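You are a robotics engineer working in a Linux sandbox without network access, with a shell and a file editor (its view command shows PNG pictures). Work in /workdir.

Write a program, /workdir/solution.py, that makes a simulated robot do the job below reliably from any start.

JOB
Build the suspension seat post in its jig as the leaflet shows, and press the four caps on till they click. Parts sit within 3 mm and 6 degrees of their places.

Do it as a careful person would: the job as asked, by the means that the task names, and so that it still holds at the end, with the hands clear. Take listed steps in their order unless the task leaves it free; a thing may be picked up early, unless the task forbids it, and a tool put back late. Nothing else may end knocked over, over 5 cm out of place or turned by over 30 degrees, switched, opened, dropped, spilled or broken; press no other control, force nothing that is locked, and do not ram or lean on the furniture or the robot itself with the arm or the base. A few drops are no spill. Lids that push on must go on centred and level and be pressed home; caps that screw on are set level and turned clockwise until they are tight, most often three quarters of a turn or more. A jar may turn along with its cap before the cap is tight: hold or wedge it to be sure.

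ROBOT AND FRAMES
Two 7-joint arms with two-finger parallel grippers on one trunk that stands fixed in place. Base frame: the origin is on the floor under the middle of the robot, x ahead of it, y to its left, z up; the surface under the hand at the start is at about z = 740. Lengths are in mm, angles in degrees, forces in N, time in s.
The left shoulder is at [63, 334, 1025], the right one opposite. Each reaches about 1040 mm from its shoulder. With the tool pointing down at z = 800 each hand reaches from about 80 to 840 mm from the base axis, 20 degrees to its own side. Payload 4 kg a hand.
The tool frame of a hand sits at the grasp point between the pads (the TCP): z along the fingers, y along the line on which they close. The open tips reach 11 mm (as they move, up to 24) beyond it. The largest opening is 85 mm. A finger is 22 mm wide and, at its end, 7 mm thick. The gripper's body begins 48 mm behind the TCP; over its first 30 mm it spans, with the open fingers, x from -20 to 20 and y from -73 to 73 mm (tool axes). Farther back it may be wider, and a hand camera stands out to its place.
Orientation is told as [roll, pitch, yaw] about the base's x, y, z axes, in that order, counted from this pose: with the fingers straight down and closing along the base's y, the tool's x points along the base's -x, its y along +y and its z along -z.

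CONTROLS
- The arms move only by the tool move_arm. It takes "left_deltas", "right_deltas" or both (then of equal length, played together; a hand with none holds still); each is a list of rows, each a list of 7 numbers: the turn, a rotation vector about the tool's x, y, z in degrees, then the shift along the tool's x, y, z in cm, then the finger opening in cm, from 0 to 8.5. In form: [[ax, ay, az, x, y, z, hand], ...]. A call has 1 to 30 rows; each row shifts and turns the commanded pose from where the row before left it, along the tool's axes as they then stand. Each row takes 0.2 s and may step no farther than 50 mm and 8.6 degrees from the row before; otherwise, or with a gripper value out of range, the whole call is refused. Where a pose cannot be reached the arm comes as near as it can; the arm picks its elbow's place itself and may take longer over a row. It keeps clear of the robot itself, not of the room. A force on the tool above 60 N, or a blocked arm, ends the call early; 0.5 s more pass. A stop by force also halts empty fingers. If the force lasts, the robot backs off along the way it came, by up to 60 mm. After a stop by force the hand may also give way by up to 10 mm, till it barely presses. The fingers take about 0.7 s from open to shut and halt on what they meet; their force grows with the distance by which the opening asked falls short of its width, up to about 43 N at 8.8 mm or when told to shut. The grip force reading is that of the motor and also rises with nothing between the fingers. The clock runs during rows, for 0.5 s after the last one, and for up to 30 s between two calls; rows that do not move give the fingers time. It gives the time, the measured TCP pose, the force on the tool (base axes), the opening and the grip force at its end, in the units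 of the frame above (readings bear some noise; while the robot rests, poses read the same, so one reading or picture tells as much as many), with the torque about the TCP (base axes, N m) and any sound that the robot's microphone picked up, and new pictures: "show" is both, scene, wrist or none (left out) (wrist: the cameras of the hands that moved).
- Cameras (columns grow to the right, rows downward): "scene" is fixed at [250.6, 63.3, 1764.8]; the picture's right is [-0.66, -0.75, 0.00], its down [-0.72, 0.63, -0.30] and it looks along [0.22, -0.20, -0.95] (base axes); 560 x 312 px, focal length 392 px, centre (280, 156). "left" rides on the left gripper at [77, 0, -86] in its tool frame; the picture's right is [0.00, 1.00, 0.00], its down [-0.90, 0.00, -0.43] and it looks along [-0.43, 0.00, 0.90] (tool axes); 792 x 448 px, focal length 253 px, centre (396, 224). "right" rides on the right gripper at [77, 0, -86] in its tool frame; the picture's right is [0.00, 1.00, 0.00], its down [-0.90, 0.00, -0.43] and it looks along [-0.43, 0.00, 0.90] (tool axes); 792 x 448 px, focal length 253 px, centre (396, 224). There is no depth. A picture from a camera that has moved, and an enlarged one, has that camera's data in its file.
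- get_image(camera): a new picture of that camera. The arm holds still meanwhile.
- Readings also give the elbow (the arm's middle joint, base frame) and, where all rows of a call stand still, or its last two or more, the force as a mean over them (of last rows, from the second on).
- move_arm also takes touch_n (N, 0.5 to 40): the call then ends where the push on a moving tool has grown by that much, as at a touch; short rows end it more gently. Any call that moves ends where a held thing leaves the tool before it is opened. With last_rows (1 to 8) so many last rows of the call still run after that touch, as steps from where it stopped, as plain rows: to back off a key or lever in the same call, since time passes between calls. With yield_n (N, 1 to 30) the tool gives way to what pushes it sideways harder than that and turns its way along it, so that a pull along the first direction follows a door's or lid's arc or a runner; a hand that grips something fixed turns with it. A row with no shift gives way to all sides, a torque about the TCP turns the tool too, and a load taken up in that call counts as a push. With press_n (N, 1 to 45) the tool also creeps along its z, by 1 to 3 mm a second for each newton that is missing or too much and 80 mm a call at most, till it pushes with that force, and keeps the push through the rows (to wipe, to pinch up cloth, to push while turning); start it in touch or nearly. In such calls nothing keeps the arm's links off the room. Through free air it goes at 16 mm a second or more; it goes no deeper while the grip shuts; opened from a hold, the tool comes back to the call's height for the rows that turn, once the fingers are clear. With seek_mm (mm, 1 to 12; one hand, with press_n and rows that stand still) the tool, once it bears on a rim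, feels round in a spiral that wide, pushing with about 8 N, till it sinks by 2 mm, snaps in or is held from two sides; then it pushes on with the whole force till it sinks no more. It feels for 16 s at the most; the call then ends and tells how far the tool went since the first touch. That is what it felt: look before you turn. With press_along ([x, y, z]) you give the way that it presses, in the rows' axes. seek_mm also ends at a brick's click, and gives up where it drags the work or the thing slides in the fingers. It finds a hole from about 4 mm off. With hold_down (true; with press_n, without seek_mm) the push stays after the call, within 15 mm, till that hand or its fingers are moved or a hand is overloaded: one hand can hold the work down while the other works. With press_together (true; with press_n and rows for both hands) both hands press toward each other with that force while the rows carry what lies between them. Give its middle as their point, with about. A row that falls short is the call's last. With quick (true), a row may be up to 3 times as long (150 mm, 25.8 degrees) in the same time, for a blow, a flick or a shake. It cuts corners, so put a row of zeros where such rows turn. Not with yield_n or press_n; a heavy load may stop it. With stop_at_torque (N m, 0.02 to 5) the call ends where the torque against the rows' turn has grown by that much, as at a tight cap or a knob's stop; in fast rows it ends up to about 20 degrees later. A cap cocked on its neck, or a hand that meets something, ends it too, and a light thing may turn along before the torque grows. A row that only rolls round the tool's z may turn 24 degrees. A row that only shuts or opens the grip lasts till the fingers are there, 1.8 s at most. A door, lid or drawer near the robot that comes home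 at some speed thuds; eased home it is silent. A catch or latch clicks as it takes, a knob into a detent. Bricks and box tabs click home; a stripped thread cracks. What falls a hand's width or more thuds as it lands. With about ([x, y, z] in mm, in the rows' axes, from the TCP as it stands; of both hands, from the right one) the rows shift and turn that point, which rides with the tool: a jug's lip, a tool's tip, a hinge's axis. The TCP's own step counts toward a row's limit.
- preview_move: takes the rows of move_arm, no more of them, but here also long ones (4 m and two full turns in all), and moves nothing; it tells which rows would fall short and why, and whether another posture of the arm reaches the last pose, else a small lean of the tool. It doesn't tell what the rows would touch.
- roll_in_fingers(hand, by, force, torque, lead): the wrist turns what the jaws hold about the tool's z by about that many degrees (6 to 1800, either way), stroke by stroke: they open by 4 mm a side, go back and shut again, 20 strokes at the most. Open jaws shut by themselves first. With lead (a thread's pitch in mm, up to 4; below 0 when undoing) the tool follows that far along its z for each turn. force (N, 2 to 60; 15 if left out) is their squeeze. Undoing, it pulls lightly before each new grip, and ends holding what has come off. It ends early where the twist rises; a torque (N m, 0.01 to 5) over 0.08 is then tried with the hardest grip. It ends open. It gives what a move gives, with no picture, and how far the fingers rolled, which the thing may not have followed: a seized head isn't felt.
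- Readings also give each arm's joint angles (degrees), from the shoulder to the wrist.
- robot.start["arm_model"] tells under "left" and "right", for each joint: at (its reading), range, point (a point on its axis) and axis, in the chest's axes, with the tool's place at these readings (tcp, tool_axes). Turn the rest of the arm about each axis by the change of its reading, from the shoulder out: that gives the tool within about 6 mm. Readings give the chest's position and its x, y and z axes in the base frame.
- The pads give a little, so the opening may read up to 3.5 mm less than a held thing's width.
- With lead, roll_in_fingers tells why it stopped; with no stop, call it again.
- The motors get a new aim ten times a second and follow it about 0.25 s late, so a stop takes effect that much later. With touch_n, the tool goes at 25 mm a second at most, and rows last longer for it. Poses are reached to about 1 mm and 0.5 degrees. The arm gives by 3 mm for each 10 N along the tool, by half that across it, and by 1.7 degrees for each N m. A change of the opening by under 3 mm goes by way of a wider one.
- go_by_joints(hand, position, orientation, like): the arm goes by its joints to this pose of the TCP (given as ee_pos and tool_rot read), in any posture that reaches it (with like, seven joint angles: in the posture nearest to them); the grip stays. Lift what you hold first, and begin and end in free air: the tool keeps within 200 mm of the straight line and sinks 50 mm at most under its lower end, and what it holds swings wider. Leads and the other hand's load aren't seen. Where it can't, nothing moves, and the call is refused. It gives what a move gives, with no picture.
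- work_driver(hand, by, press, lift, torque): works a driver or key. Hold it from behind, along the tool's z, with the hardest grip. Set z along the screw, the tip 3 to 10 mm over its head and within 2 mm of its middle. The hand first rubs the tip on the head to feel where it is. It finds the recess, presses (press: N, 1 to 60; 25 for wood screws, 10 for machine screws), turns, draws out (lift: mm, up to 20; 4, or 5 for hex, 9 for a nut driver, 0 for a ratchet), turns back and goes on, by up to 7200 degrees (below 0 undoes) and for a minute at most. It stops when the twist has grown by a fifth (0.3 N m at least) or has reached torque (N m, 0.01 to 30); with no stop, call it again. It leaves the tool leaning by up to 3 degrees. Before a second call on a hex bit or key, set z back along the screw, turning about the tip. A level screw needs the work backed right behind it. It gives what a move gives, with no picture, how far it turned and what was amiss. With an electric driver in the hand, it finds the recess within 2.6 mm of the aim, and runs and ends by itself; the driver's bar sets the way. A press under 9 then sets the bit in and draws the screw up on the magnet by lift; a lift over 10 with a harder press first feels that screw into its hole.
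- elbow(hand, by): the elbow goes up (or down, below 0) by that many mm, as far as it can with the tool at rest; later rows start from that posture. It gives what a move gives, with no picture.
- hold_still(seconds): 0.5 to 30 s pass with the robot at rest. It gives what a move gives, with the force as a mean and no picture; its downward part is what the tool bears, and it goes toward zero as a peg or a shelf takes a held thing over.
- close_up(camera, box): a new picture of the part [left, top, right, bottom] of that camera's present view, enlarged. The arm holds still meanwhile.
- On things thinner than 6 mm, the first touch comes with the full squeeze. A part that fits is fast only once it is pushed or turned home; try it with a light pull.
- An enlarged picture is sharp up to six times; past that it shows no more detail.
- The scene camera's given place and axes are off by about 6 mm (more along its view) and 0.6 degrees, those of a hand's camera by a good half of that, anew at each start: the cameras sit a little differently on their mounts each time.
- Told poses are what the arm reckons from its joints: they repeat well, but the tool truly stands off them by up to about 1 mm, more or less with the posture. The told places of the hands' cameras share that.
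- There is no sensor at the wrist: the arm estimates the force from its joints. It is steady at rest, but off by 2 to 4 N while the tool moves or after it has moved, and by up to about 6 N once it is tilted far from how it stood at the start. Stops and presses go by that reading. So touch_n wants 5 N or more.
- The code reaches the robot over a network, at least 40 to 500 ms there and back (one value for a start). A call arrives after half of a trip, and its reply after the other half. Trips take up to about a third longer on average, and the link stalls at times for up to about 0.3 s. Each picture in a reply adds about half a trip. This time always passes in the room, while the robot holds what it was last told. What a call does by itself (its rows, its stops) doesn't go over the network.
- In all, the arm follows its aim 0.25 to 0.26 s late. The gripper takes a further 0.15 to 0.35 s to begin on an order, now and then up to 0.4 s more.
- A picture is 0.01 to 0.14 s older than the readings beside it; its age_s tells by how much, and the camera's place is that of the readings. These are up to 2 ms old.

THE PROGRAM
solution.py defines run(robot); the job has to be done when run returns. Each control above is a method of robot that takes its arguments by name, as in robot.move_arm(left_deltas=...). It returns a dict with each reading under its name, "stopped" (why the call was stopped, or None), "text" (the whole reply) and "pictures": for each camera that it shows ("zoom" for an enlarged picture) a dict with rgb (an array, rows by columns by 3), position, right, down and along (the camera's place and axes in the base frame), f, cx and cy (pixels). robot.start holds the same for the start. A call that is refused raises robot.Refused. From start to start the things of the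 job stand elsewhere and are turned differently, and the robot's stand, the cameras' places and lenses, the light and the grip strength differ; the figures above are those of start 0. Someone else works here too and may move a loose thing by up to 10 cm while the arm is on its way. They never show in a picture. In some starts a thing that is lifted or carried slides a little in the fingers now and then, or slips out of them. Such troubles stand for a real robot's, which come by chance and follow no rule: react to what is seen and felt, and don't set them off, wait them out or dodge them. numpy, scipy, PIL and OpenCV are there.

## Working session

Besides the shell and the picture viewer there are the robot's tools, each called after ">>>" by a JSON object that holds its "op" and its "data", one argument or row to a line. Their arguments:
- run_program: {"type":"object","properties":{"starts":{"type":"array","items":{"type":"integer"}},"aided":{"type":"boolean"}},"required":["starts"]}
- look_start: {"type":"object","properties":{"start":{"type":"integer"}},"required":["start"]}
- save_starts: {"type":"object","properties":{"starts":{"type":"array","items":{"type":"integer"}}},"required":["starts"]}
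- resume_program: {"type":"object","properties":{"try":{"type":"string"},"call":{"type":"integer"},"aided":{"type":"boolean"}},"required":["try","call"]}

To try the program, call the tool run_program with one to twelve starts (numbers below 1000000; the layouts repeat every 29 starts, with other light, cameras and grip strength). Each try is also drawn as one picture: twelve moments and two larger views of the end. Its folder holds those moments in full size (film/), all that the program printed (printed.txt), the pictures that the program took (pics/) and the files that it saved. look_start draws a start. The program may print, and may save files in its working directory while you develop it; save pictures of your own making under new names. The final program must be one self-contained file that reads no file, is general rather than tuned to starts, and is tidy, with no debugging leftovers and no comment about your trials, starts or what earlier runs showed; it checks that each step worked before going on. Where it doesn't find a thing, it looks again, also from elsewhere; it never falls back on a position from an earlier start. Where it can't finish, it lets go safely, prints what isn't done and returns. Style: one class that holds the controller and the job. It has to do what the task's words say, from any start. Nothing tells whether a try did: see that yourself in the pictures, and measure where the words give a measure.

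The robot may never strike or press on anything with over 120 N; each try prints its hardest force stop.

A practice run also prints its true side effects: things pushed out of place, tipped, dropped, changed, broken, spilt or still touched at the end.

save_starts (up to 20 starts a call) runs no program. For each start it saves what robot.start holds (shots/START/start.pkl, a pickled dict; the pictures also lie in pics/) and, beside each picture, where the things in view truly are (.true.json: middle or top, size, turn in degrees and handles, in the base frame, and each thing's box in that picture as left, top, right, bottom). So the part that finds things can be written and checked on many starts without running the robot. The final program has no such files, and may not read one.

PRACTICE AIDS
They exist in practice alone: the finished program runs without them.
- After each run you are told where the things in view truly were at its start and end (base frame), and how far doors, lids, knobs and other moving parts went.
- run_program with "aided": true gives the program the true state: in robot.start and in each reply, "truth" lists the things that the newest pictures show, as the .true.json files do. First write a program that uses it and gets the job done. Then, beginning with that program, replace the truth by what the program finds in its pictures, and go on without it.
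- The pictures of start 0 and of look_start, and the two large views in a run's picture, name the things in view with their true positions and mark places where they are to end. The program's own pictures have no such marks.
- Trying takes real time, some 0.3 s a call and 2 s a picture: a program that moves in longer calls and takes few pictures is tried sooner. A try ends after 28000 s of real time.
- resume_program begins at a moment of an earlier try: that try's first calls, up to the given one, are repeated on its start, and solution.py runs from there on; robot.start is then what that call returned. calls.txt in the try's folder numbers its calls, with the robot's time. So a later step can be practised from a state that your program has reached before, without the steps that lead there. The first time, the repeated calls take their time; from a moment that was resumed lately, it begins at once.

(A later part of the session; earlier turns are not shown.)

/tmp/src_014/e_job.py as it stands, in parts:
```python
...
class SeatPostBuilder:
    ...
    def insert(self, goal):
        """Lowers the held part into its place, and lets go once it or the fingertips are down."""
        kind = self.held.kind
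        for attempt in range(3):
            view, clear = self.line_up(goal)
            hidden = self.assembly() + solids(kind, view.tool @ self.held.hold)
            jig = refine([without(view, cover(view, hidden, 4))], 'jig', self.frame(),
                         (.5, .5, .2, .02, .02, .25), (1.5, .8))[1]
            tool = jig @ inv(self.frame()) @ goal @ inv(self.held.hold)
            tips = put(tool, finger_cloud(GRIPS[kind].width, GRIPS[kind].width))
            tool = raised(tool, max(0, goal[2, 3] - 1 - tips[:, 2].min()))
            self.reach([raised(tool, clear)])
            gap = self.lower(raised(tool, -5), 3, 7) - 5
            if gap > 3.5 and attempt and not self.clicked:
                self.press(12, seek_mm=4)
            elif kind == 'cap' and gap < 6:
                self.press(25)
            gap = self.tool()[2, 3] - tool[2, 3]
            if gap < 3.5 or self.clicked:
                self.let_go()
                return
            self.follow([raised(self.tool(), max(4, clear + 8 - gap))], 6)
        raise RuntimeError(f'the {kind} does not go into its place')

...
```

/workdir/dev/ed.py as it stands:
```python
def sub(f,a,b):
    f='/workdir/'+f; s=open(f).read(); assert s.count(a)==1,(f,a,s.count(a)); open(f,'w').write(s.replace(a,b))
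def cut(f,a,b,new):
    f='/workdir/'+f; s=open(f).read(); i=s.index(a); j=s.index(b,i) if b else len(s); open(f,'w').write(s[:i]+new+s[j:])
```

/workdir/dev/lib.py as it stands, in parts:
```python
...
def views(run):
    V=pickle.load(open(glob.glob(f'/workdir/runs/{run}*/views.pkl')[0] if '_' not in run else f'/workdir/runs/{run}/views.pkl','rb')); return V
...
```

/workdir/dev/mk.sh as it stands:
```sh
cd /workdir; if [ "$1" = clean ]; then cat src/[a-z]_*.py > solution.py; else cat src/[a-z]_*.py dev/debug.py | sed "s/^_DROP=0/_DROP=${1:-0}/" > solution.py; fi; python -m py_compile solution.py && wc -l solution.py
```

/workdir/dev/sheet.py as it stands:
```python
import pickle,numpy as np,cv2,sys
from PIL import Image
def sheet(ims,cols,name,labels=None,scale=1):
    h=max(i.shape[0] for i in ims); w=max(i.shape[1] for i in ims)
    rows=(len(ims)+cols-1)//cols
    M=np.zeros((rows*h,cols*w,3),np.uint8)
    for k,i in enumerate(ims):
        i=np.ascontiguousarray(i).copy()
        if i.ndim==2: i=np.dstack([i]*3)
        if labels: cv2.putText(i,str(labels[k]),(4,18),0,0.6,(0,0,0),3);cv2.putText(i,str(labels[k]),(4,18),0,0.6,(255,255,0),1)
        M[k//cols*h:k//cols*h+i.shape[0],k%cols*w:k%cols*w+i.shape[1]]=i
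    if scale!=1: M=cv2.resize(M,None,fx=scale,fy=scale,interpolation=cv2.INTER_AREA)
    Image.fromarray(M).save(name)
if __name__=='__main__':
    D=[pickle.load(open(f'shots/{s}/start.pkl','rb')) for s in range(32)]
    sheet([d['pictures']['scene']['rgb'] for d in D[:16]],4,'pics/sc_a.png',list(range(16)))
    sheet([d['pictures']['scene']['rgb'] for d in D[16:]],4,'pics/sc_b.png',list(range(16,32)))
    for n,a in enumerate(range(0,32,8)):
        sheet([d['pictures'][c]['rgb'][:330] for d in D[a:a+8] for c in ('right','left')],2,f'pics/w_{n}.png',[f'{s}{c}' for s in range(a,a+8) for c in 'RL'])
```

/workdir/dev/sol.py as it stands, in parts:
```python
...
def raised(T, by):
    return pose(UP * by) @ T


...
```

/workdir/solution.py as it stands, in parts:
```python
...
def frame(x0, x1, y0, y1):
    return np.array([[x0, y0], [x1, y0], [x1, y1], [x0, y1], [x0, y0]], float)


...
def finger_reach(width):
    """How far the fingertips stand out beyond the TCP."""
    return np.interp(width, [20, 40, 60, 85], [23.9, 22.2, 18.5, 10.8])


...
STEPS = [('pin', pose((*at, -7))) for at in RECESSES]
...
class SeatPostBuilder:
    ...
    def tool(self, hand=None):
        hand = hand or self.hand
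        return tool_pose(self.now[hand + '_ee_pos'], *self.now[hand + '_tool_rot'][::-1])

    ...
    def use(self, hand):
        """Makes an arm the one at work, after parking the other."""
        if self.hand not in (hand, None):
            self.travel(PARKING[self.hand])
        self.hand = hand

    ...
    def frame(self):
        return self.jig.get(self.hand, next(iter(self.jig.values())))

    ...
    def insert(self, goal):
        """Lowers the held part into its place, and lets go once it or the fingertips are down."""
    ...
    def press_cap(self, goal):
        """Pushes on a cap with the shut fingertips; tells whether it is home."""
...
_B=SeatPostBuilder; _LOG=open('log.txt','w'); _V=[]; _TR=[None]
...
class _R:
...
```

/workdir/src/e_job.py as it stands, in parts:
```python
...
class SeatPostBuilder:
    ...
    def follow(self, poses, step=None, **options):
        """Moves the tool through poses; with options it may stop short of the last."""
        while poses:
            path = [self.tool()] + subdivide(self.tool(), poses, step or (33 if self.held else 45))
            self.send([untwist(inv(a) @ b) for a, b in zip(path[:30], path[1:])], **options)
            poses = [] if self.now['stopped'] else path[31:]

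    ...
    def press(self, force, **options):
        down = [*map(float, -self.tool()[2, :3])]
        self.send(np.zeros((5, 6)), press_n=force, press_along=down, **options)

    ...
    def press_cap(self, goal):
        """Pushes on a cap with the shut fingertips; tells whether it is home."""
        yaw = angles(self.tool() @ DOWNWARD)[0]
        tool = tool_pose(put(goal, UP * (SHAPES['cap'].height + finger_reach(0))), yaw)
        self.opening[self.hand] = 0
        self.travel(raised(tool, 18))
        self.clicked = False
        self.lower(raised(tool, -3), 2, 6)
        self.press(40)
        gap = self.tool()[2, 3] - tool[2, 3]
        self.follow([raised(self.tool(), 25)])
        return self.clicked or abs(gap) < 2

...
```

```bash
cd /workdir && python - <<'EOF'
import sys; sys.path.insert(0,'dev')
from lib import *
r=views('018_start4149')[-1]
open('solution.py','a').write('''
def run(robot):
    B=_B.__new__(_B); B.robot=_R(robot); B.now=robot.start; B.opening=dict(left=27.,right=27.); B.hand='%s'; B.held=None; B.leaflet=None
    B.jig={k:np.array(v) for k,v in %r.items()}
    B.clutter=[];B.loose=[];B.hints=[];B.astray=set();B.built=set(range(15));B.clicked=False
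    for st in range(11,15):
        g=B.frame()@STEPS[st][1]; print(B.press_cap(g),B.clicked,g[2,3]+12.6+finger_reach(0),B.tool()[2,3]-25)
    B.use(None)
'''%(r['hand'],{k:v.tolist() for k,v in r['jig'].items()}))
EOF
tail -8 runs/018_start4149/calls.txt
```

```text
269 551.1 s move_arm
270 552.9 s move_arm
271 554.8 s move_arm
272 556.2 s move_arm
273 556.5 s close_up
274 563.6 s move_arm
275 565.4 s move_arm
276 566.4 s move_arm
```

>>> {"op": "resume_program", "data": {
  "try": "018_start4149",
  "call": 273
}}

```text
start 4149: the program ran to its end; ended at 599 s after 21 calls; force stops 0; side effects: none; picture: runs/019_start4149/film.png
truly, at the start (base frame, mm): pivot pin middle [547.0, -191.0, 777.0], turned -167.0 degrees; red link middle [385.0, -275.0, 763.0], turned -90.0 degrees; pivot pin middle [393.0, -350.0, 777.0], turned -155.0 degrees; red link middle [430.0, -275.0, 763.0], turned -90.0 degrees; pivot pin middle [231.0, -260.0, 777.0], turned -82.0 degrees; red link middle [475.0, -275.0, 763.0], turned -90.0 degrees; pivot pin middle [416.0, -41.0, 777.0], turned -74.0 degrees; red link middle [520.0, -275.0, 763.0], turned -90.0 degrees; seat post middle [480.0, 75.0, 773.0], turned -90.0 degrees; saddle cradle middle [480.0, -140.0, 773.0], turned 90.0 degrees; rubber damper middle [347.0, 282.0, 764.0], turned 171.0 degrees; pin cap middle [434.0, 371.0, 746.0], turned 32.0 degrees; pin cap middle [423.0, 305.0, 758.0], turned -24.0 degrees; pin cap middle [532.0, 269.0, 758.0], turned -178.0 degrees; pin cap middle [329.0, 393.0, 746.0], turned 98.0 degrees; post jig middle [330.0, 18.0, 768.0], turned -90.0 degrees
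truly, at the end (base frame, mm): pivot pin middle [370.0, -104.0, 784.0], turned -167.0 degrees; red link middle [307.0, -73.0, 769.0], turned -65.0 degrees; pivot pin middle [339.0, -41.0, 784.0], turned -81.0 degrees; red link middle [354.0, -73.0, 769.0], turned -65.0 degrees; red link middle [354.0, -73.0, 799.0], turned -65.0 degrees; pivot pin middle [292.0, -41.0, 784.0], turned -73.0 degrees; red link middle [307.0, -73.0, 799.0], turned -65.0 degrees; seat post middle [316.0, 75.0, 784.0], turned -90.0 degrees; saddle cradle middle [346.0, -112.0, 784.0], turned 90.0 degrees; rubber damper middle [330.0, -73.0, 783.0], turned 96.0 degrees; pin cap middle [370.0, -104.0, 808.0], turned -29.0 degrees; pin cap middle [292.0, -41.0, 808.0], turned -104.0 degrees; pin cap middle [339.0, -41.0, 808.0], turned 135.0 degrees; pin cap middle [322.0, -105.0, 808.0], turned 19.0 degrees
True True 838.4972837524201 818.7
True False 838.4976297548556 818.4
True False 838.5020348254309 815.6
True False 838.5023808278663 815.6
```

```bash
cd /workdir && cat runs/019_start4149/log.txt | cut -c1-170; cat runs/019_start4149/calls.txt | tail -22 | tr '\n' ';'
```

```text
     mv 562.1 {'touch_n': 6} [291.9, -41.0, 839.7] F [0.2, 0.1, 2.0] w 0.0 stopped in row 11 (left hand): the force on the tool changed ['heard: snap']
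     mv 564.0 {'press_n': 40} [292.2, -42.6, 838.3] F [-3.2, 6.8, 41.5] w 0.0  
  press_cap 565.0 True
     mv 570.8 {'touch_n': 6} [340.0, -41.5, 839.2] F [0.0, 1.9, 3.0] w 0.0 stopped in row 12 (left hand): the force on the tool changed 
     mv 572.5 {'press_n': 40} [341.0, -42.9, 838.3] F [-4.4, 8.9, 39.7] w 0.0  
  press_cap 573.5 True
     mv 579.2 {'touch_n': 6} [321.3, -104.6, 839.1] F [1.6, 1.9, 7.8] w 0.0  
     mv 581.0 {'press_n': 40} [321.8, -106.8, 838.5] F [-1.5, 10.4, 40.8] w 0.0  
  press_cap 582.0 True
     mv 586.7 {'touch_n': 6} [369.0, -104.3, 839.0] F [1.6, 1.4, 3.5] w 0.0 stopped in row 11 (left hand): the force on the tool changed 
     mv 588.5 {'press_n': 40} [368.9, -107.3, 838.7] F [-4.0, 6.7, 38.0] w 0.0  
  press_cap 589.4 True
273 556.5 s close_up;274 559.2 s move_arm;275 562.1 s move_arm;276 564.0 s move_arm;277 565.0 s move_arm;278 566.6 s move_arm;279 567.5 s move_arm;280 570.8 s move_arm;281 572.5 s move_arm;282 573.5 s move_arm;283 575.3 s move_arm;284 576.2 s move_arm;285 579.2 s move_arm;286 581.0 s move_arm;287 582.0 s move_arm;288 583.5 s move_arm;289 586.7 s move_arm;290 588.5 s move_arm;291 589.4 s move_arm;292 596.4 s move_arm;293 598.2 s move_arm;294 599.1 s move_arm;
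```

```bash
cd /workdir && cat runs/*/log.txt | grep "snap" | grep -o "{.*}" | sort | uniq -c; cat runs/01[78]*/log.txt | grep "press_n': 25" | grep -o "F \[.*\] w" | tr -d 'F[],w' | awk '{l=sqrt($1*$1+$2*$2); s+=l; if(l>m)m=l; n++} END{print n, s/n, m}'; python - <<'EOF'
import sys; sys.path.insert(0,'dev')
from ed import *
f='src/e_job.py'
sub(f,"""        self.press(40)
        gap = self.tool()[2, 3] - tool[2, 3]
        self.follow([raised(self.tool(), 25)])
""","""        self.press(25)
        gap = self.tool()[2, 3] - tool[2, 3]
        self.follow([raised(self.tool(), 40)])
""")
EOF
sed -n '/def press_cap/,/def advance/p' src/e_job.py; sed -n '/def recover/,$p' src/e_job.py
```

```text
      5 {'press_n': 25}
      4 {'touch_n': 6}
    157 {'touch_n': 7}
84 5.96786 8.86172
    def press_cap(self, goal):
        """Pushes on a cap with the shut fingertips; tells whether it is home."""
        yaw = angles(self.tool() @ DOWNWARD)[0]
        tool = tool_pose(put(goal, UP * (SHAPES['cap'].height + finger_reach(0))), yaw)
        self.opening[self.hand] = 0
        self.travel(raised(tool, 18))
        self.clicked = False
        self.lower(raised(tool, -3), 2, 6)
        self.press(25)
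        gap = self.tool()[2, 3] - tool[2, 3]
        self.follow([raised(self.tool(), 40)])
        return self.clicked or abs(gap) < 2

    def is_seated(self, step, felt):
        """Looks whether a part lies in its place; one view may do if it was felt to go home."""
        kind, place = STEPS[step]
        goal, yaw, views = self.frame() @ place, angles(self.tool() @ DOWNWARD)[0], []
        at = middle(kind, goal)
        for view in self.two_views(at, yaw, 180, 21, 4 * SHAPES[kind].span + 70):
            views.append(view)
            slack = (1, 1, .5, 1, 1, 1) if len(views) == 1 else (2, 2, 3, 5, 5, 2)
            score, T = refine(views, kind, goal, slack)
            if (felt or len(views) == 2) and score > .4 and lean(T) < 5:
                if norm((middle(kind, T) - at) * [1, 1, 1.4]) < 3:
                    return True
        return False

    def confirm(self, step, felt=False):
        """Counts a step as done or not by where its part lies; a cap has to be home, too."""
        kind, place = STEPS[step]
        done = self.is_seated(step, felt)
        if kind == 'cap':
            done = felt and self.clicked or done and self.press_cap(self.frame() @ place)
        self.built = self.built | {step} if done else self.built - {step}
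        if not done:
            self.note_loss(kind, self.frame() @ place)
        return done

    def advance(self, step):
    def recover(self, step):
        """Frees the hand; after a mishap at the jig, checks that step and the bare pins."""
        if self.held:
            self.put_back()
        if any(self.on_plate(at, 45) for at in self.hints):
            free = [pin for pin in self.built if pin < 4 and 4 + pin % 2 not in self.built]
            if all([self.confirm(other) for other in [step] + free]):
                self.hints = []

    def press_all_caps(self):
        """Presses every cap once more, and looks at any that does not feel home."""
        for step, (kind, place) in enumerate(STEPS):
            if kind == 'cap' and not self.press_cap(self.frame() @ place):
                self.confirm(step)

    def build(self):
        self.get_ready()
        tries = [0] * len(STEPS)
        while len(self.built) < len(STEPS):
            step = min(set(range(len(STEPS))) - self.built)
            tries[step] += 1
            if tries[step] > 12:
                raise RuntimeError(f'the {STEPS[step][0]} could not be fitted')
            try:
                built = set(self.built)
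                self.recover(step)
                if built == self.built:
                    self.advance(step)
                if len(self.built) == len(STEPS):
                    self.press_all_caps()
            except (RuntimeError, LookupError, ValueError, self.robot.Refused) as trouble:
                print(f'Step {step + 1}: {trouble}.')
                tries[step] += 4 * isinstance(trouble, LookupError)

    def run(self):
        try:
            self.build()
            print('The seat post is built and its four caps are on.')
        except Exception as trouble:
            left = ', '.join(kind for step, (kind, _) in enumerate(STEPS) if step not in self.built)
            print(f'Not finished: {trouble}. Still to be fitted: {left}.')
        try:
            if self.held:
                self.put_back()
            self.use(None)
        except (RuntimeError, self.robot.Refused) as trouble:
            print(f'The arm is not parked: {trouble}.')


def run(robot):
    SeatPostBuilder(robot).run()
```

```bash
cd /workdir && sh dev/mk.sh && awk 'length>100{print FILENAME": "FNR": "$0}' src/*.py; python -c "print([29*(1201+977*i)+l for i,l in enumerate([6,10,13,15,17,21,27,28,4,9,11,23])])"
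```

```text
1725 solution.py
[34835, 63172, 91508, 119843, 148178, 176515, 204854, 233188, 261497, 289835, 318170, 346515]
```

>>> {"op": "run_program", "data": {
  "starts": [34835,63172,91508,119843,148178,176515,204854,233188,261497,289835,318170,346515],
  "aided": false
}}

```text
start 34835: the program ran to its end; ended at 588 s after 305 calls; force stops 0; side effects: none; picture: runs/020_start34835/film.png
truly, at the start (base frame, mm): pivot pin middle [339.0, 156.0, 777.0], turned 57.0 degrees; red link middle [485.0, -175.0, 763.0], turned -90.0 degrees; pivot pin middle [494.0, -86.0, 777.0], turned -61.0 degrees; red link middle [530.0, -175.0, 763.0], turned -90.0 degrees; pivot pin middle [354.0, -208.0, 777.0], turned 106.0 degrees; red link middle [575.0, -175.0, 763.0], turned -90.0 degrees; pivot pin middle [424.0, -269.0, 777.0], turned 140.0 degrees; red link middle [620.0, -175.0, 763.0], turned -90.0 degrees; seat post middle [580.0, 175.0, 773.0], turned -90.0 degrees; saddle cradle middle [580.0, -40.0, 773.0], turned 90.0 degrees; rubber damper middle [667.0, 161.0, 758.0], turned -44.0 degrees; pin cap middle [334.0, 355.0, 758.0], turned -113.0 degrees; pin cap middle [343.0, 302.0, 758.0], turned 13.0 degrees; pin cap middle [452.0, 389.0, 758.0], turned -147.0 degrees; pin cap middle [541.0, 504.0, 746.0], turned 51.0 degrees; post jig middle [430.0, 118.0, 768.0], turned -90.0 degrees
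truly, at the end (base frame, mm): pivot pin middle [422.0, -4.0, 784.0], turned 42.0 degrees; red link middle [406.0, 28.0, 769.0], turned -65.0 degrees; pivot pin middle [392.0, 59.0, 784.0], turned -61.0 degrees; red link middle [454.0, 27.0, 769.0], turned -65.0 degrees; pivot pin middle [470.0, -4.0, 784.0], turned 122.0 degrees; red link middle [455.0, 27.0, 799.0], turned -65.0 degrees; pivot pin middle [440.0, 60.0, 784.0], turned 155.0 degrees; red link middle [407.0, 27.0, 799.0], turned -65.0 degrees; seat post middle [416.0, 175.0, 784.0], turned -90.0 degrees; saddle cradle middle [446.0, -11.0, 784.0], turned 90.0 degrees; rubber damper middle [431.0, 28.0, 783.0], turned 44.0 degrees; pin cap middle [422.0, -4.0, 808.0], turned -147.0 degrees; pin cap middle [470.0, -4.0, 808.0], turned -11.0 degrees; pin cap middle [392.0, 59.0, 808.0], turned -176.0 degrees; pin cap middle [440.0, 60.0, 808.0], turned -9.0 degrees
The seat post is built and its four caps are on.

start 63172: the program ran to its end; ended at 628 s after 307 calls; force stops 0; side effects: none; picture: runs/020_start63172/film.png
truly, at the start (base frame, mm): pivot pin middle [318.0, -165.0, 777.0], turned 22.0 degrees; red link middle [435.0, -275.0, 763.0], turned -90.0 degrees; pivot pin middle [430.0, -170.0, 777.0], turned -118.0 degrees; red link middle [480.0, -275.0, 763.0], turned -90.0 degrees; pivot pin middle [609.0, -80.0, 765.0], turned 61.0 degrees; red link middle [525.0, -275.0, 763.0], turned -90.0 degrees; pivot pin middle [563.0, -191.0, 777.0], turned -56.0 degrees; red link middle [570.0, -275.0, 763.0], turned -90.0 degrees; seat post middle [530.0, 75.0, 773.0], turned -90.0 degrees; saddle cradle middle [530.0, -140.0, 773.0], turned 90.0 degrees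; rubber damper middle [612.0, 202.0, 759.0], turned 103.0 degrees; pin cap middle [531.0, 357.0, 746.0], turned -26.0 degrees; pin cap middle [281.0, 217.0, 758.0], turned -96.0 degrees; pin cap middle [476.0, 345.0, 746.0], turned 158.0 degrees; pin cap middle [272.0, 393.0, 746.0], turned -128.0 degrees; post jig middle [380.0, 18.0, 768.0], turned -90.0 degrees
truly, at the end (base frame, mm): pivot pin middle [420.0, -104.0, 784.0], turned 37.0 degrees; red link middle [357.0, -72.0, 769.0], turned 115.0 degrees; pivot pin middle [342.0, -40.0, 784.0], turned -112.0 degrees; red link middle [405.0, -72.0, 769.0], turned -65.0 degrees; pivot pin middle [390.0, -40.0, 784.0], turned 46.0 degrees; red link middle [405.0, -71.0, 799.0], turned -65.0 degrees; pivot pin middle [372.0, -104.0, 784.0], turned -72.0 degrees; red link middle [357.0, -72.0, 799.0], turned -65.0 degrees; seat post middle [366.0, 76.0, 784.0], turned -90.0 degrees; saddle cradle middle [396.0, -110.0, 784.0], turned 91.0 degrees; rubber damper middle [381.0, -72.0, 783.0], turned 16.0 degrees; pin cap middle [372.0, -104.0, 808.0], turned -81.0 degrees; pin cap middle [420.0, -104.0, 808.0], turned -122.0 degrees; pin cap middle [342.0, -40.0, 808.0], turned 97.0 degrees; pin cap middle [390.0, -40.0, 808.0], turned 172.0 degrees
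Step 14: the cap slipped out of the fingers.
The seat post is built and its four caps are on.

start 91508: the program ran to its end; ended at 687 s after 323 calls; force stops 0; side effects: none; picture: runs/020_start91508/film.png
truly, at the start (base frame, mm): pivot pin middle [348.0, -159.0, 777.0], turned -1.0 degrees; red link middle [485.0, -375.0, 763.0], turned -90.0 degrees; pivot pin middle [504.0, -448.0, 777.0], turned -42.0 degrees; red link middle [530.0, -375.0, 763.0], turned -90.0 degrees; pivot pin middle [449.0, -413.0, 777.0], turned -77.0 degrees; red link middle [575.0, -375.0, 763.0], turned -90.0 degrees; pivot pin middle [416.0, -449.0, 777.0], turned -3.0 degrees; red link middle [620.0, -375.0, 763.0], turned -90.0 degrees; seat post middle [580.0, -25.0, 773.0], turned -90.0 degrees; saddle cradle middle [580.0, -240.0, 773.0], turned 90.0 degrees; rubber damper middle [569.0, 239.0, 752.0], turned -173.0 degrees; pin cap middle [452.0, 262.0, 746.0], turned -81.0 degrees; pin cap middle [673.0, 95.0, 746.0], turned -20.0 degrees; pin cap middle [327.0, 224.0, 746.0], turned 88.0 degrees; pin cap middle [406.0, 278.0, 746.0], turned 76.0 degrees; post jig middle [430.0, -82.0, 768.0], turned -90.0 degrees
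truly, at the end (base frame, mm): pivot pin middle [440.0, -139.0, 784.0], turned -2.0 degrees; red link middle [406.0, -172.0, 769.0], turned -65.0 degrees; pivot pin middle [392.0, -140.0, 784.0], turned 3.0 degrees; red link middle [455.0, -171.0, 769.0], turned -65.0 degrees; pivot pin middle [470.0, -203.0, 784.0], turned -48.0 degrees; red link middle [455.0, -171.0, 799.0], turned -65.0 degrees; pivot pin middle [422.0, -203.0, 784.0], turned 42.0 degrees; red link middle [407.0, -171.0, 799.0], turned -65.0 degrees; seat post middle [416.0, -23.0, 784.0], turned -90.0 degrees; saddle cradle middle [446.0, -210.0, 784.0], turned 90.0 degrees; rubber damper middle [431.0, -172.0, 783.0], turned 173.0 degrees; pin cap middle [422.0, -203.0, 808.0], turned -82.0 degrees; pin cap middle [470.0, -203.0, 808.0], turned 102.0 degrees; pin cap middle [392.0, -140.0, 808.0], turned 44.0 degrees; pin cap middle [440.0, -139.0, 808.0], turned 30.0 degrees
The seat post is built and its four caps are on.

start 119843: the program ran to its end; ended at 766 s after 345 calls; force stops 0; side effects: none; picture: runs/020_start119843/film.png
truly, at the start (base frame, mm): pivot pin middle [662.0, -148.0, 765.0], turned -19.0 degrees; red link middle [485.0, -275.0, 763.0], turned -90.0 degrees; pivot pin middle [519.0, -161.0, 777.0], turned 39.0 degrees; red link middle [530.0, -275.0, 763.0], turned -90.0 degrees; pivot pin middle [395.0, -309.0, 777.0], turned 107.0 degrees; red link middle [575.0, -275.0, 763.0], turned -90.0 degrees; pivot pin middle [664.0, -96.0, 765.0], turned 161.0 degrees; red link middle [620.0, -275.0, 763.0], turned -90.0 degrees; seat post middle [580.0, 75.0, 773.0], turned -90.0 degrees; saddle cradle middle [580.0, -140.0, 773.0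], turned 90.0 degrees; rubber damper middle [666.0, 304.0, 758.0], turned -93.0 degrees; pin cap middle [339.0, 197.0, 758.0], turned 114.0 degrees; pin cap middle [417.0, 297.0, 758.0], turned -27.0 degrees; pin cap middle [686.0, -12.0, 746.0], turned -54.0 degrees; pin cap middle [336.0, 117.0, 758.0], turned 159.0 degrees; post work board middle [490.0, -50.0, 750.0], turned -90.0 degrees
truly, at the end (base frame, mm): pivot pin middle [440.0, -41.0, 784.0], turned -6.0 degrees; red link middle [406.0, -73.0, 769.0], turned -65.0 degrees; pivot pin middle [470.0, -104.0, 784.0], turned 99.0 degrees; red link middle [454.0, -72.0, 769.0], turned -65.0 degrees; pivot pin middle [391.0, -41.0, 784.0], turned 153.0 degrees; red link middle [455.0, -73.0, 799.0], turned -65.0 degrees; pivot pin middle [422.0, -105.0, 784.0], turned 176.0 degrees; red link middle [407.0, -73.0, 799.0], turned -64.0 degrees; seat post middle [416.0, 75.0, 784.0], turned -90.0 degrees; saddle cradle middle [446.0, -112.0, 784.0], turned 90.0 degrees; rubber damper middle [431.0, -73.0, 783.0], turned 168.0 degrees; pin cap middle [470.0, -104.0, 808.0], turned 73.0 degrees; pin cap middle [391.0, -41.0, 808.0], turned -42.0 degrees; pin cap middle [440.0, -41.0, 808.0], turned -26.0 degrees; pin cap middle [422.0, -105.0, 808.0], turned 101.0 degrees
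Step 15: the fingers did not close on the cap.
The seat post is built and its four caps are on.

start 148178: the program ran to its end; ended at 721 s after 317 calls; force stops 0; side effects: none; picture: runs/020_start148178/film.png
truly, at the start (base frame, mm): pivot pin middle [467.0, -211.0, 777.0], turned -111.0 degrees; red link middle [435.0, -325.0, 763.0], turned -90.0 degrees; pivot pin middle [283.0, -86.0, 777.0], turned -65.0 degrees; red link middle [480.0, -325.0, 763.0], turned -90.0 degrees; pivot pin middle [464.0, -70.0, 777.0], turned 159.0 degrees; red link middle [525.0, -325.0, 763.0], turned -90.0 degrees; pivot pin middle [590.0, -244.0, 777.0], turned -10.0 degrees; red link middle [570.0, -325.0, 763.0], turned -90.0 degrees; seat post middle [530.0, 25.0, 773.0], turned -90.0 degrees; saddle cradle middle [530.0, -190.0, 773.0], turned 90.0 degrees; rubber damper middle [456.0, 287.0, 752.0], turned 94.0 degrees; pin cap middle [341.0, 161.0, 758.0], turned -33.0 degrees; pin cap middle [349.0, 298.0, 746.0], turned -81.0 degrees; pin cap middle [297.0, 89.0, 758.0], turned 178.0 degrees; pin cap middle [560.0, 221.0, 758.0], turned -70.0 degrees; post jig middle [380.0, -32.0, 768.0], turned -90.0 degrees
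truly, at the end (base frame, mm): pivot pin middle [420.0, -154.0, 784.0], turned -96.0 degrees; red link middle [356.0, -122.0, 769.0], turned -65.0 degrees; pivot pin middle [390.0, -89.0, 784.0], turned -49.0 degrees; red link middle [404.0, -122.0, 769.0], turned -65.0 degrees; pivot pin middle [342.0, -89.0, 784.0], turned 145.0 degrees; red link middle [405.0, -121.0, 799.0], turned -65.0 degrees; pivot pin middle [372.0, -154.0, 784.0], turned -41.0 degrees; red link middle [357.0, -122.0, 799.0], turned -65.0 degrees; seat post middle [366.0, 27.0, 784.0], turned -90.0 degrees; saddle cradle middle [396.0, -160.0, 784.0], turned 91.0 degrees; rubber damper middle [381.0, -121.0, 783.0], turned 95.0 degrees; pin cap middle [342.0, -89.0, 808.0], turned -42.0 degrees; pin cap middle [420.0, -154.0, 808.0], turned -127.0 degrees; pin cap middle [390.0, -89.0, 808.0], turned 133.0 degrees; pin cap middle [372.0, -154.0, 808.0], turned -114.0 degrees
The seat post is built and its four caps are on.

start 176515: the program ran to its end; ended at 635 s after 336 calls; force stops 0; side effects: none; picture: runs/020_start176515/film.png
truly, at the start (base frame, mm): pivot pin middle [481.0, -89.0, 777.0], turned 105.0 degrees; red link middle [385.0, -275.0, 763.0], turned -90.0 degrees; pivot pin middle [283.0, -234.0, 777.0], turned -17.0 degrees; red link middle [430.0, -275.0, 763.0], turned -90.0 degrees; pivot pin middle [246.0, -356.0, 777.0], turned -38.0 degrees; red link middle [475.0, -275.0, 763.0], turned -90.0 degrees; pivot pin middle [548.0, -186.0, 777.0], turned 99.0 degrees; red link middle [520.0, -275.0, 763.0], turned -90.0 degrees; seat post middle [480.0, 75.0, 773.0], turned -90.0 degrees; saddle cradle middle [480.0, -140.0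, 773.0], turned 90.0 degrees; rubber damper middle [467.0, 290.0, 764.0], turned -6.0 degrees; pin cap middle [270.0, 339.0, 746.0], turned 125.0 degrees; pin cap middle [334.0, 373.0, 746.0], turned 163.0 degrees; pin cap middle [378.0, 211.0, 758.0], turned -78.0 degrees; pin cap middle [274.0, 201.0, 758.0], turned -157.0 degrees; post leaflet middle [717.0, -25.0, 873.0], turned -79.0 degrees
truly, at the end (base frame, mm): pivot pin middle [370.0, -104.0, 784.0], turned 106.0 degrees; red link middle [307.0, -72.0, 769.0], turned -65.0 degrees; red link middle [354.0, -72.0, 769.0], turned -65.0 degrees; red link middle [355.0, -73.0, 799.0], turned -65.0 degrees; pivot pin middle [322.0, -104.0, 784.0], turned 83.0 degrees; red link middle [307.0, -73.0, 799.0], turned -65.0 degrees; seat post middle [316.0, 75.0, 784.0], turned -90.0 degrees; saddle cradle middle [346.0, -111.0, 784.0], turned 90.0 degrees; rubber damper middle [331.0, -73.0, 783.0], turned -66.0 degrees; pin cap middle [370.0, -104.0, 808.0], turned -33.0 degrees; pin cap middle [322.0, -104.0, 808.0], turned -152.0 degrees; pin cap middle [340.0, -40.0, 808.0], turned -91.0 degrees; pin cap middle [292.0, -40.0, 808.0], turned -169.0 degrees
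The seat post is built and its four caps are on.

start 204854: the program ran to its end; ended at 618 s after 308 calls; force stops 0; side effects: none; picture: runs/020_start204854/film.png
truly, at the start (base frame, mm): pivot pin middle [574.0, -39.0, 777.0], turned 175.0 degrees; red link middle [435.0, -225.0, 763.0], turned -90.0 degrees; pivot pin middle [315.0, -155.0, 777.0], turned 127.0 degrees; red link middle [480.0, -225.0, 763.0], turned -90.0 degrees; pivot pin middle [376.0, -248.0, 777.0], turned 68.0 degrees; red link middle [525.0, -225.0, 763.0], turned -90.0 degrees; pivot pin middle [648.0, -272.0, 765.0], turned 10.0 degrees; red link middle [570.0, -225.0, 763.0], turned -90.0 degrees; seat post middle [530.0, 125.0, 773.0], turned -90.0 degrees; saddle cradle middle [530.0, -90.0, 773.0], turned 90.0 degrees; rubber damper middle [323.0, 284.0, 764.0], turned 157.0 degrees; pin cap middle [526.0, 350.0, 758.0], turned -147.0 degrees; pin cap middle [373.0, 426.0, 746.0], turned 118.0 degrees; pin cap middle [366.0, 344.0, 758.0], turned 155.0 degrees; pin cap middle [636.0, 288.0, 746.0], turned -18.0 degrees; post jig middle [380.0, 68.0, 768.0], turned -90.0 degrees
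truly, at the end (base frame, mm): pivot pin middle [420.0, -54.0, 784.0], turned 114.0 degrees; red link middle [357.0, -22.0, 769.0], turned -65.0 degrees; red link middle [357.0, -23.0, 799.0], turned -65.0 degrees; pivot pin middle [342.0, 9.0, 784.0], turned 84.0 degrees; red link middle [405.0, -23.0, 799.0], turned -65.0 degrees; pivot pin middle [390.0, 9.0, 784.0], turned 55.0 degrees; red link middle [404.0, -22.0, 769.0], turned -65.0 degrees; seat post middle [366.0, 125.0, 784.0], turned -90.0 degrees; saddle cradle middle [396.0, -62.0, 784.0], turned 90.0 degrees; rubber damper middle [381.0, -22.0, 783.0], turned 130.0 degrees; pin cap middle [420.0, -54.0, 808.0], turned 167.0 degrees; pin cap middle [342.0, 9.0, 808.0], turned 55.0 degrees; pin cap middle [372.0, -55.0, 808.0], turned 95.0 degrees; pin cap middle [390.0, 9.0, 808.0], turned -62.0 degrees
Step 6: the fingers did not close on the link.
The seat post is built and its four caps are on.

start 233188: the program ran to its end; ended at 689 s after 351 calls; force stops 0; side effects: none; picture: runs/020_start233188/film.png
truly, at the start (base frame, mm): pivot pin middle [535.0, -106.0, 777.0], turned 107.0 degrees; red link middle [485.0, -175.0, 763.0], turned -90.0 degrees; pivot pin middle [663.0, -179.0, 765.0], turned -143.0 degrees; red link middle [530.0, -175.0, 763.0], turned -90.0 degrees; pivot pin middle [542.0, -275.0, 777.0], turned -103.0 degrees; red link middle [575.0, -175.0, 763.0], turned -90.0 degrees; pivot pin middle [375.0, -241.0, 777.0], turned 30.0 degrees; red link middle [620.0, -175.0, 763.0], turned -90.0 degrees; seat post middle [580.0, 175.0, 773.0], turned -90.0 degrees; saddle cradle middle [580.0, -40.0, 773.0], turned 90.0 degrees; rubber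 damper middle [662.0, 121.0, 759.0], turned -32.0 degrees; pin cap middle [403.0, 437.0, 746.0], turned -86.0 degrees; pin cap middle [295.0, 230.0, 746.0], turned -62.0 degrees; pin cap middle [500.0, 403.0, 758.0], turned -81.0 degrees; pin cap middle [406.0, 393.0, 758.0], turned 10.0 degrees; post jig middle [430.0, 118.0, 768.0], turned -90.0 degrees
truly, at the end (base frame, mm): pivot pin middle [440.0, 60.0, 784.0], turned 108.0 degrees; red link middle [406.0, 27.0, 769.0], turned -64.0 degrees; pivot pin middle [470.0, -4.0, 784.0], turned 157.0 degrees; red link middle [454.0, 28.0, 769.0], turned -65.0 degrees; pivot pin middle [422.0, -4.0, 784.0], turned -58.0 degrees; red link middle [455.0, 27.0, 799.0], turned -65.0 degrees; pivot pin middle [392.0, 60.0, 784.0], turned 46.0 degrees; red link middle [407.0, 27.0, 799.0], turned -65.0 degrees; seat post middle [416.0, 175.0, 784.0], turned -90.0 degrees; saddle cradle middle [446.0, -11.0, 784.0], turned 90.0 degrees; rubber damper middle [431.0, 28.0, 783.0], turned 61.0 degrees; pin cap middle [422.0, -4.0, 808.0], turned -178.0 degrees; pin cap middle [470.0, -4.0, 808.0], turned 38.0 degrees; pin cap middle [392.0, 60.0, 808.0], turned -123.0 degrees; pin cap middle [440.0, 60.0, 808.0], turned -35.0 degrees
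The seat post is built and its four caps are on.

start 261497: the program ran to its end; ended at 811 s after 376 calls; force stops 0; side effects: none; picture: runs/020_start261497/film.png
truly, at the start (base frame, mm): pivot pin middle [234.0, 153.0, 745.0], turned -145.0 degrees; red link middle [435.0, -225.0, 763.0], turned -90.0 degrees; pivot pin middle [495.0, -150.0, 777.0], turned -49.0 degrees; red link middle [480.0, -225.0, 763.0], turned -90.0 degrees; pivot pin middle [622.0, -192.0, 765.0], turned 95.0 degrees; red link middle [525.0, -225.0, 763.0], turned -90.0 degrees; pivot pin middle [318.0, -265.0, 777.0], turned -35.0 degrees; red link middle [570.0, -225.0, 763.0], turned -90.0 degrees; seat post middle [530.0, 125.0, 773.0], turned -90.0 degrees; saddle cradle middle [530.0, -90.0, 773.0], turned 90.0 degrees; rubber damper middle [501.0, 375.0, 758.0], turned -51.0 degrees; pin cap middle [302.0, 410.0, 749.0], turned 19.0 degrees; pin cap middle [296.0, 280.0, 758.0], turned -153.0 degrees; pin cap middle [446.0, 377.0, 746.0], turned 130.0 degrees; pin cap middle [435.0, 317.0, 758.0], turned -7.0 degrees; post jig middle [380.0, 68.0, 768.0], turned -90.0 degrees
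truly, at the end (base frame, mm): red link middle [356.0, -22.0, 769.0], turned -65.0 degrees; pivot pin middle [342.0, 10.0, 784.0], turned -49.0 degrees; red link middle [405.0, -22.0, 769.0], turned -65.0 degrees; pivot pin middle [420.0, -54.0, 784.0], turned 50.0 degrees; red link middle [357.0, -23.0, 799.0], turned -65.0 degrees; red link middle [405.0, -23.0, 799.0], turned -65.0 degrees; seat post middle [366.0, 125.0, 784.0], turned -90.0 degrees; saddle cradle middle [396.0, -61.0, 784.0], turned 90.0 degrees; rubber damper middle [382.0, -22.0, 783.0], turned 134.0 degrees; pin cap middle [420.0, -54.0, 808.0], turned -32.0 degrees; pin cap middle [372.0, -54.0, 808.0], turned 177.0 degrees; pin cap middle [389.0, 9.0, 808.0], turned 83.0 degrees; pin cap middle [342.0, 10.0, 808.0], turned -52.0 degrees
Step 10: the link slipped out of the fingers.
The seat post is built and its four caps are on.

start 289835: the program ran to its end; ended at 1695 s after 676 calls; force stops 0; side effects: none; picture: runs/020_start289835/film.png
truly, at the start (base frame, mm): pivot pin middle [357.0, -233.0, 777.0], turned -82.0 degrees; red link middle [435.0, -225.0, 763.0], turned -90.0 degrees; pivot pin middle [596.0, -261.0, 761.0], turned 117.0 degrees; red link middle [480.0, -225.0, 763.0], turned -90.0 degrees; pivot pin middle [352.0, -304.0, 777.0], turned 138.0 degrees; red link middle [525.0, -225.0, 763.0], turned -90.0 degrees; pivot pin middle [297.0, -282.0, 777.0], turned 73.0 degrees; red link middle [570.0, -225.0, 763.0], turned -92.0 degrees; seat post middle [530.0, 125.0, 773.0], turned -90.0 degrees; saddle cradle middle [530.0, -90.0, 773.0], turned 90.0 degrees; rubber damper middle [576.0, 309.0, 764.0], turned -176.0 degrees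; pin cap middle [287.0, 351.0, 758.0], turned -170.0 degrees; pin cap middle [638.0, 162.0, 746.0], turned -95.0 degrees; pin cap middle [463.0, 344.0, 758.0], turned 83.0 degrees; post leaflet middle [770.0, 29.0, 873.0], turned -87.0 degrees; post work board middle [440.0, 0.0, 750.0], turned -90.0 degrees
truly, at the end (base frame, mm): pivot pin middle [390.0, 10.0, 784.0], turned -67.0 degrees; red link middle [356.0, -22.0, 769.0], turned -65.0 degrees; pivot pin middle [419.0, -54.0, 784.0], turned -152.0 degrees; red link middle [404.0, -21.0, 769.0], turned -65.0 degrees; pivot pin middle [342.0, 10.0, 784.0], turned -177.0 degrees; red link middle [357.0, -22.0, 799.0], turned -65.0 degrees; red link middle [405.0, -21.0, 799.0], turned -65.0 degrees; seat post middle [366.0, 126.0, 784.0], turned -90.0 degrees; saddle cradle middle [396.0, -60.0, 784.0], turned 91.0 degrees; rubber damper middle [380.0, -22.0, 783.0], turned -115.0 degrees; pin cap middle [419.0, -54.0, 808.0], turned 161.0 degrees; pin cap middle [372.0, -54.0, 808.0], turned -39.0 degrees; pin cap middle [390.0, 10.0, 808.0], turned -123.0 degrees; pin cap middle [342.0, 10.0, 808.0], turned 29.0 degrees
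Step 4: no loose pin is to be found.
Step 4: no loose pin is to be found.
Step 12: the fingers did not close on the cap.
The seat post is built and its four caps are on.

start 318170: the program ran to its end; ended at 672 s after 344 calls; force stops 0; side effects: none; picture: runs/020_start318170/film.png
truly, at the start (base frame, mm): pivot pin middle [721.0, -241.0, 765.0], turned 33.0 degrees; red link middle [535.0, -225.0, 763.0], turned -90.0 degrees; pivot pin middle [514.0, -131.0, 777.0], turned -52.0 degrees; red link middle [580.0, -225.0, 763.0], turned -90.0 degrees; pivot pin middle [390.0, 40.0, 777.0], turned -84.0 degrees; red link middle [625.0, -225.0, 763.0], turned -90.0 degrees; pivot pin middle [405.0, -294.0, 777.0], turned -158.0 degrees; red link middle [670.0, -225.0, 763.0], turned -90.0 degrees; seat post middle [630.0, 125.0, 773.0], turned -90.0 degrees; saddle cradle middle [630.0, -90.0, 773.0], turned 90.0 degrees; rubber damper middle [502.0, 383.0, 752.0], turned -155.0 degrees; pin cap middle [340.0, 319.0, 749.0], turned 100.0 degrees; pin cap middle [607.0, 336.0, 758.0], turned 5.0 degrees; pin cap middle [753.0, 290.0, 749.0], turned -89.0 degrees; pin cap middle [731.0, 0.0, 746.0], turned -135.0 degrees; post jig middle [480.0, 68.0, 768.0], turned -90.0 degrees
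truly, at the end (base frame, mm): pivot pin middle [520.0, -54.0, 784.0], turned 63.0 degrees; red link middle [457.0, -23.0, 769.0], turned -65.0 degrees; pivot pin middle [442.0, 10.0, 784.0], turned -52.0 degrees; red link middle [505.0, -22.0, 769.0], turned -65.0 degrees; pivot pin middle [490.0, 10.0, 784.0], turned -83.0 degrees; red link middle [505.0, -22.0, 799.0], turned -65.0 degrees; pivot pin middle [472.0, -54.0, 784.0], turned -145.0 degrees; red link middle [457.0, -23.0, 799.0], turned -65.0 degrees; seat post middle [466.0, 125.0, 784.0], turned -90.0 degrees; saddle cradle middle [496.0, -61.0, 784.0], turned 90.0 degrees; rubber damper middle [481.0, -23.0, 783.0], turned -154.0 degrees; pin cap middle [520.0, -54.0, 808.0], turned 164.0 degrees; pin cap middle [490.0, 10.0, 808.0], turned -18.0 degrees; pin cap middle [472.0, -54.0, 808.0], turned 34.0 degrees; pin cap middle [442.0, 10.0, 808.0], turned -133.0 degrees
The seat post is built and its four caps are on.

start 346515: the program ran to its end; ended at 608 s after 307 calls; force stops 0; side effects: none; picture: runs/020_start346515/film.png
truly, at the start (base frame, mm): pivot pin middle [546.0, -167.0, 777.0], turned -95.0 degrees; red link middle [385.0, -275.0, 763.0], turned -90.0 degrees; pivot pin middle [246.0, -301.0, 777.0], turned -57.0 degrees; red link middle [430.0, -275.0, 763.0], turned -90.0 degrees; pivot pin middle [579.0, -256.0, 765.0], turned 27.0 degrees; red link middle [475.0, -275.0, 763.0], turned -90.0 degrees; pivot pin middle [547.0, -75.0, 777.0], turned 97.0 degrees; red link middle [520.0, -275.0, 763.0], turned -90.0 degrees; seat post middle [525.0, 154.0, 766.0], turned 86.0 degrees; saddle cradle middle [480.0, -140.0, 773.0], turned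 90.0 degrees; rubber damper middle [285.0, 335.0, 752.0], turned 117.0 degrees; pin cap middle [239.0, 125.0, 758.0], turned 133.0 degrees; pin cap middle [384.0, 332.0, 746.0], turned 144.0 degrees; pin cap middle [325.0, 211.0, 758.0], turned -97.0 degrees; pin cap middle [455.0, 133.0, 758.0], turned 25.0 degrees; post work board middle [390.0, -50.0, 750.0], turned -90.0 degrees
truly, at the end (base frame, mm): pivot pin middle [322.0, -103.0, 784.0], turned -110.0 degrees; red link middle [306.0, -72.0, 769.0], turned -65.0 degrees; pivot pin middle [292.0, -40.0, 784.0], turned -43.0 degrees; red link middle [354.0, -72.0, 769.0], turned -65.0 degrees; pivot pin middle [370.0, -103.0, 784.0], turned 56.0 degrees; red link middle [355.0, -71.0, 799.0], turned -65.0 degrees; pivot pin middle [340.0, -40.0, 784.0], turned 82.0 degrees; red link middle [307.0, -71.0, 799.0], turned -65.0 degrees; seat post middle [316.0, 76.0, 784.0], turned -90.0 degrees; saddle cradle middle [346.0, -110.0, 784.0], turned 89.0 degrees; rubber damper middle [331.0, -71.0, 783.0], turned 117.0 degrees; pin cap middle [369.0, -103.0, 808.0], turned 162.0 degrees; pin cap middle [340.0, -40.0, 808.0], turned 175.0 degrees; pin cap middle [292.0, -40.0, 808.0], turned -96.0 degrees; pin cap middle [322.0, -103.0, 808.0], turned 25.0 degrees
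The seat post is built and its four caps are on.
```

```bash
cd /workdir; ls runs | grep "^02"; for r in runs/020_*; do echo $r snaps $(grep -c snap $r/log.txt) pops $(grep -c "heard: pop" $r/log.txt) presscap $(grep -c "press_cap.*True" $r/log.txt)/$(grep -c "press_cap" $r/log.txt) refuted $(grep -c REFUTED $r/log.txt) thud $(grep -c thud $r/log.txt); done; grep -v "  mv\|  plan\|search_near" runs/020_start289835/log.txt | sed -n '1,/DONE step 3/p' | grep -v "^stock" | cut -c1-130 | head -60; grep "^stock" runs/020_start289835/log.txt | head -1 | cut -c1-700
```

```text
020_start119843
020_start148178
020_start176515
020_start204854
020_start233188
020_start261497
020_start289835
020_start318170
020_start346515
020_start34835
020_start63172
020_start91508
runs/020_start119843 snaps 4 pops 0 presscap 4/4 refuted 1 thud 0
runs/020_start148178 snaps 4 pops 0 presscap 4/4 refuted 1 thud 0
runs/020_start176515 snaps 4 pops 0 presscap 4/4 refuted 0 thud 0
runs/020_start204854 snaps 4 pops 0 presscap 4/4 refuted 0 thud 0
runs/020_start233188 snaps 4 pops 0 presscap 4/4 refuted 0 thud 0
runs/020_start261497 snaps 4 pops 0 presscap 4/4 refuted 1 thud 0
runs/020_start289835 snaps 4 pops 0 presscap 4/4 refuted 41 thud 0
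runs/020_start318170 snaps 4 pops 0 presscap 4/4 refuted 0 thud 0
runs/020_start346515 snaps 4 pops 0 presscap 4/4 refuted 0 thud 0
runs/020_start34835 snaps 5 pops 1 presscap 5/5 refuted 0 thud 0
runs/020_start63172 snaps 4 pops 0 presscap 4/4 refuted 0 thud 0
runs/020_start91508 snaps 4 pops 0 presscap 4/4 refuted 0 thud 0
cal left 37.5 [380.4 -22.3 766. ] [ 0.1 -0.  -0. ]
cal right 65.2 [379.6 -21.5 766. ] [-0. -0. -0.]
  inspect pin pic 16 0.80 [ 351.8 -303.4  752.1] [-37.2  -0.    0. ] 
  took 104.9 10.0 [ 3.1  0.  48.6] [180.  -6. 180.]
  held pin pic 17 0.51 shift [-0.1  0.1 -0. ] turn [-0.  0.  0.]  prior 
DONE step 0 pin 118.2  pic 18 0.74  cpu 61
  inspect pin pic 20 0.62 [ 357.2 -233.6  752.1] [-84.3  -0.    0. ] 
  took 147.4 10.0 [ 0.   0.  48.6] [180.  -0. 180.]
  held pin pic 21 0.44 shift [-0.3 -0.  -0. ] turn [ 0.  0. -0.]  prior 
DONE step 1 pin 159.2  pic 22 0.79  cpu 66
  inspect pin pic 24 0.64 [ 297.4 -282.1  752.2] [-86.4  -0.    0. ] 
  took 174.3 10.0 [-0.5  0.  48.5] [180.  -0. 180.]
  held pin pic 25 0.43 shift [-0.1 -0.  -0. ] turn [0. 0. 0.]  prior 
DONE step 2 pin 184.9  pic 26 0.69  cpu 69
  REFUTED pin pic 28 0.31 [ 616.  -260.7  747.7] [-179.9   58.9    0. ] 
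  search_fallen 217.2 None
  REFUTED pin pic 32 0.41 [ 610.3 -267.   750.1] [ 88.4  84.  180. ] 
  REFUTED pin pic 34 0.22 [ 699.7 -181.   750.1] [-175.2   84.   180. ] 
  REFUTED pin pic 38 0.39 [ 617.4 -269.1  744. ] [-3.9 26.3  0. ] 
  REFUTED pin pic 40 0.20 [ 880.5 -174.5  750.1] [ -0.6  84.  180. ] 
  REFUTED pin pic 42 0.17 [ 721.4 -193.1  750.1] [-174.2   84.   180. ] 
  REFUTED pin pic 44 0.19 [ 779.3 -190.5  750.1] [-174.1   84.   180. ] 
  REFUTED pin pic 48 0.33 [ 617.2 -261.1  747.6] [179.   58.6   0. ] 
  search_fallen 365.1 None
  REFUTED pin pic 52 0.37 [ 609.8 -253.6  761.9] [-88.1  69.4 180. ] 
  REFUTED pin pic 54 0.25 [607.3  16.7 750.1] [ 90.6  84.  180. ] 
  REFUTED pin pic 62 0.15 [ 845.9 -648.   750.1] [  4.4  84.  180. ] 
  REFUTED pin pic 64 0.29 [ 745.1 -648.2  750.1] [175.8  84.  180. ] 
  REFUTED pin pic 66 0.20 [ 697.5 -648.3  750.1] [175.9  84.  180. ] 
  REFUTED pin pic 68 0.38 [ 842.5 -649.3  750.1] [ 98.4  84.  180. ] 
  REFUTED pin pic 80 0.39 [ 359.5 -679.5  750.1] [  6.1  84.  180. ] 
  REFUTED pin pic 82 0.29 [ 237.2 -642.6  750.1] [178.4  84.  180. ] 
  REFUTED pin pic 86 0.27 [743.5 230.2 750.1] [ 98.5  84.  180. ] 
  REFUTED pin pic 88 0.20 [862.  240.9 750.1] [  4.8  84.  180. ] 
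  REFUTED pin pic 90 0.20 [788.  227.3 750.1] [  3.7  84.  180. ] 
  REFUTED pin pic 96 0.30 [392.6 205.5 776.1] [  0.5  84.  180. ] 
  REFUTED pin pic 100 0.15 [843.  649.2 750.1] [ -4.3  84.  180. ] 
  REFUTED pin pic 102 0.20 [787.4 239.7 750.1] [176.9  84.  180. ] 
  REFUTED pin pic 104 0.00 [901.5 649.3 750.1] [ -4.3  84.  180. ] 
  REFUTED pin pic 108 0.23 [427.1 650.8 750.1] [-178.2   84.   180. ] 
  REFUTED pin pic 110 0.17 [738.6 648.5 750.1] [ -5.4  84.  180. ] 
  REFUTED pin pic 112 0.15 [569.8 650.8 750.1] [ -1.9  84.  180. ] 
  REFUTED pin pic 114 0.28 [600.6 310.4 761. ] [-89.4  84.  180. ] 
  REFUTED pin pic 118 0.28 [675.6 231.8 750.1] [-179.   84.  180.] 
  REFUTED pin pic 124 0.23 [745.6 219.1 740. ] [-90.6  -0.    0. ] 
  REFUTED pin pic 126 0.21 [758.5 228.  750.1] [ 92.7  84.  180. ] 
  REFUTED pin pic 130 0.29 [395.9 205.8 784.9] [179.7  81.5   0. ] 
  REFUTED pin pic 138 0.23 [276.8 650.4 750. ] [-177.9   84.   180. ] 
  REFUTED pin pic 144 0.32 [ 617.2 -260.9  747.6] [179.1  58.4   0. ] 
  search_fallen 945.2 None
  REFUTED pin pic 152 0.36 [ 597.9 -252.6  762.1] [-89.9  84.  180. ] 
  REFUTED pin pic 156 0.22 [ 737.7 -192.2  750.1] [-174.1   84.   180. ] 
  REFUTED pin pic 162 0.20 [ 642.5 -649.3  750.1] [176.  84. 180.] 
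  REFUTED pin pic 164 0.23 [ 596.6 -649.4  750.1] [176.1  84.  180. ] 
  REFUTED pin pic 168 0.21 [ 716.6 -648.7  750.1] [175.7  84.  180. ] 
  search_fallen 1111.9 None
  REFUTED pin pic 176 0.29 [ 248.  -653.9  750.1] [-86.7  84.  180. ] 
  REFUTED pin pic 180 0.16 [ 236.7 -608.1  750.1] [-86.5  84.  180. ] 
  inspect pin pic 194 0.63 [ 617.  -260.7  747.4] [178.8  56.9   0. ] 
  inspect pin pic 196 0.51 [ 618.  -261.4  747.4] [179.1  57.6   0. ] 
stock 65.2 pic 16 cap95[462,344,758]/0 cap90[638,163,746]/0 cap83[287,20,758]/0 cradle93[530,-82,774]/0 pin68[351,-304,777]/0 pin66[356,-233,777]/0 link85[434,-225,764]/0 link84[479,-224,764]/0 damper66[576,309,764]/0 pin63[296,-282,777]/0 cap72[286,350,758]/0 link78[524,-225,764]/0 link76[569,-224,766]/15 pin51[594,-261,761]/58 post56[530,9,774]/0 cap46[231,-58,749]/89
```

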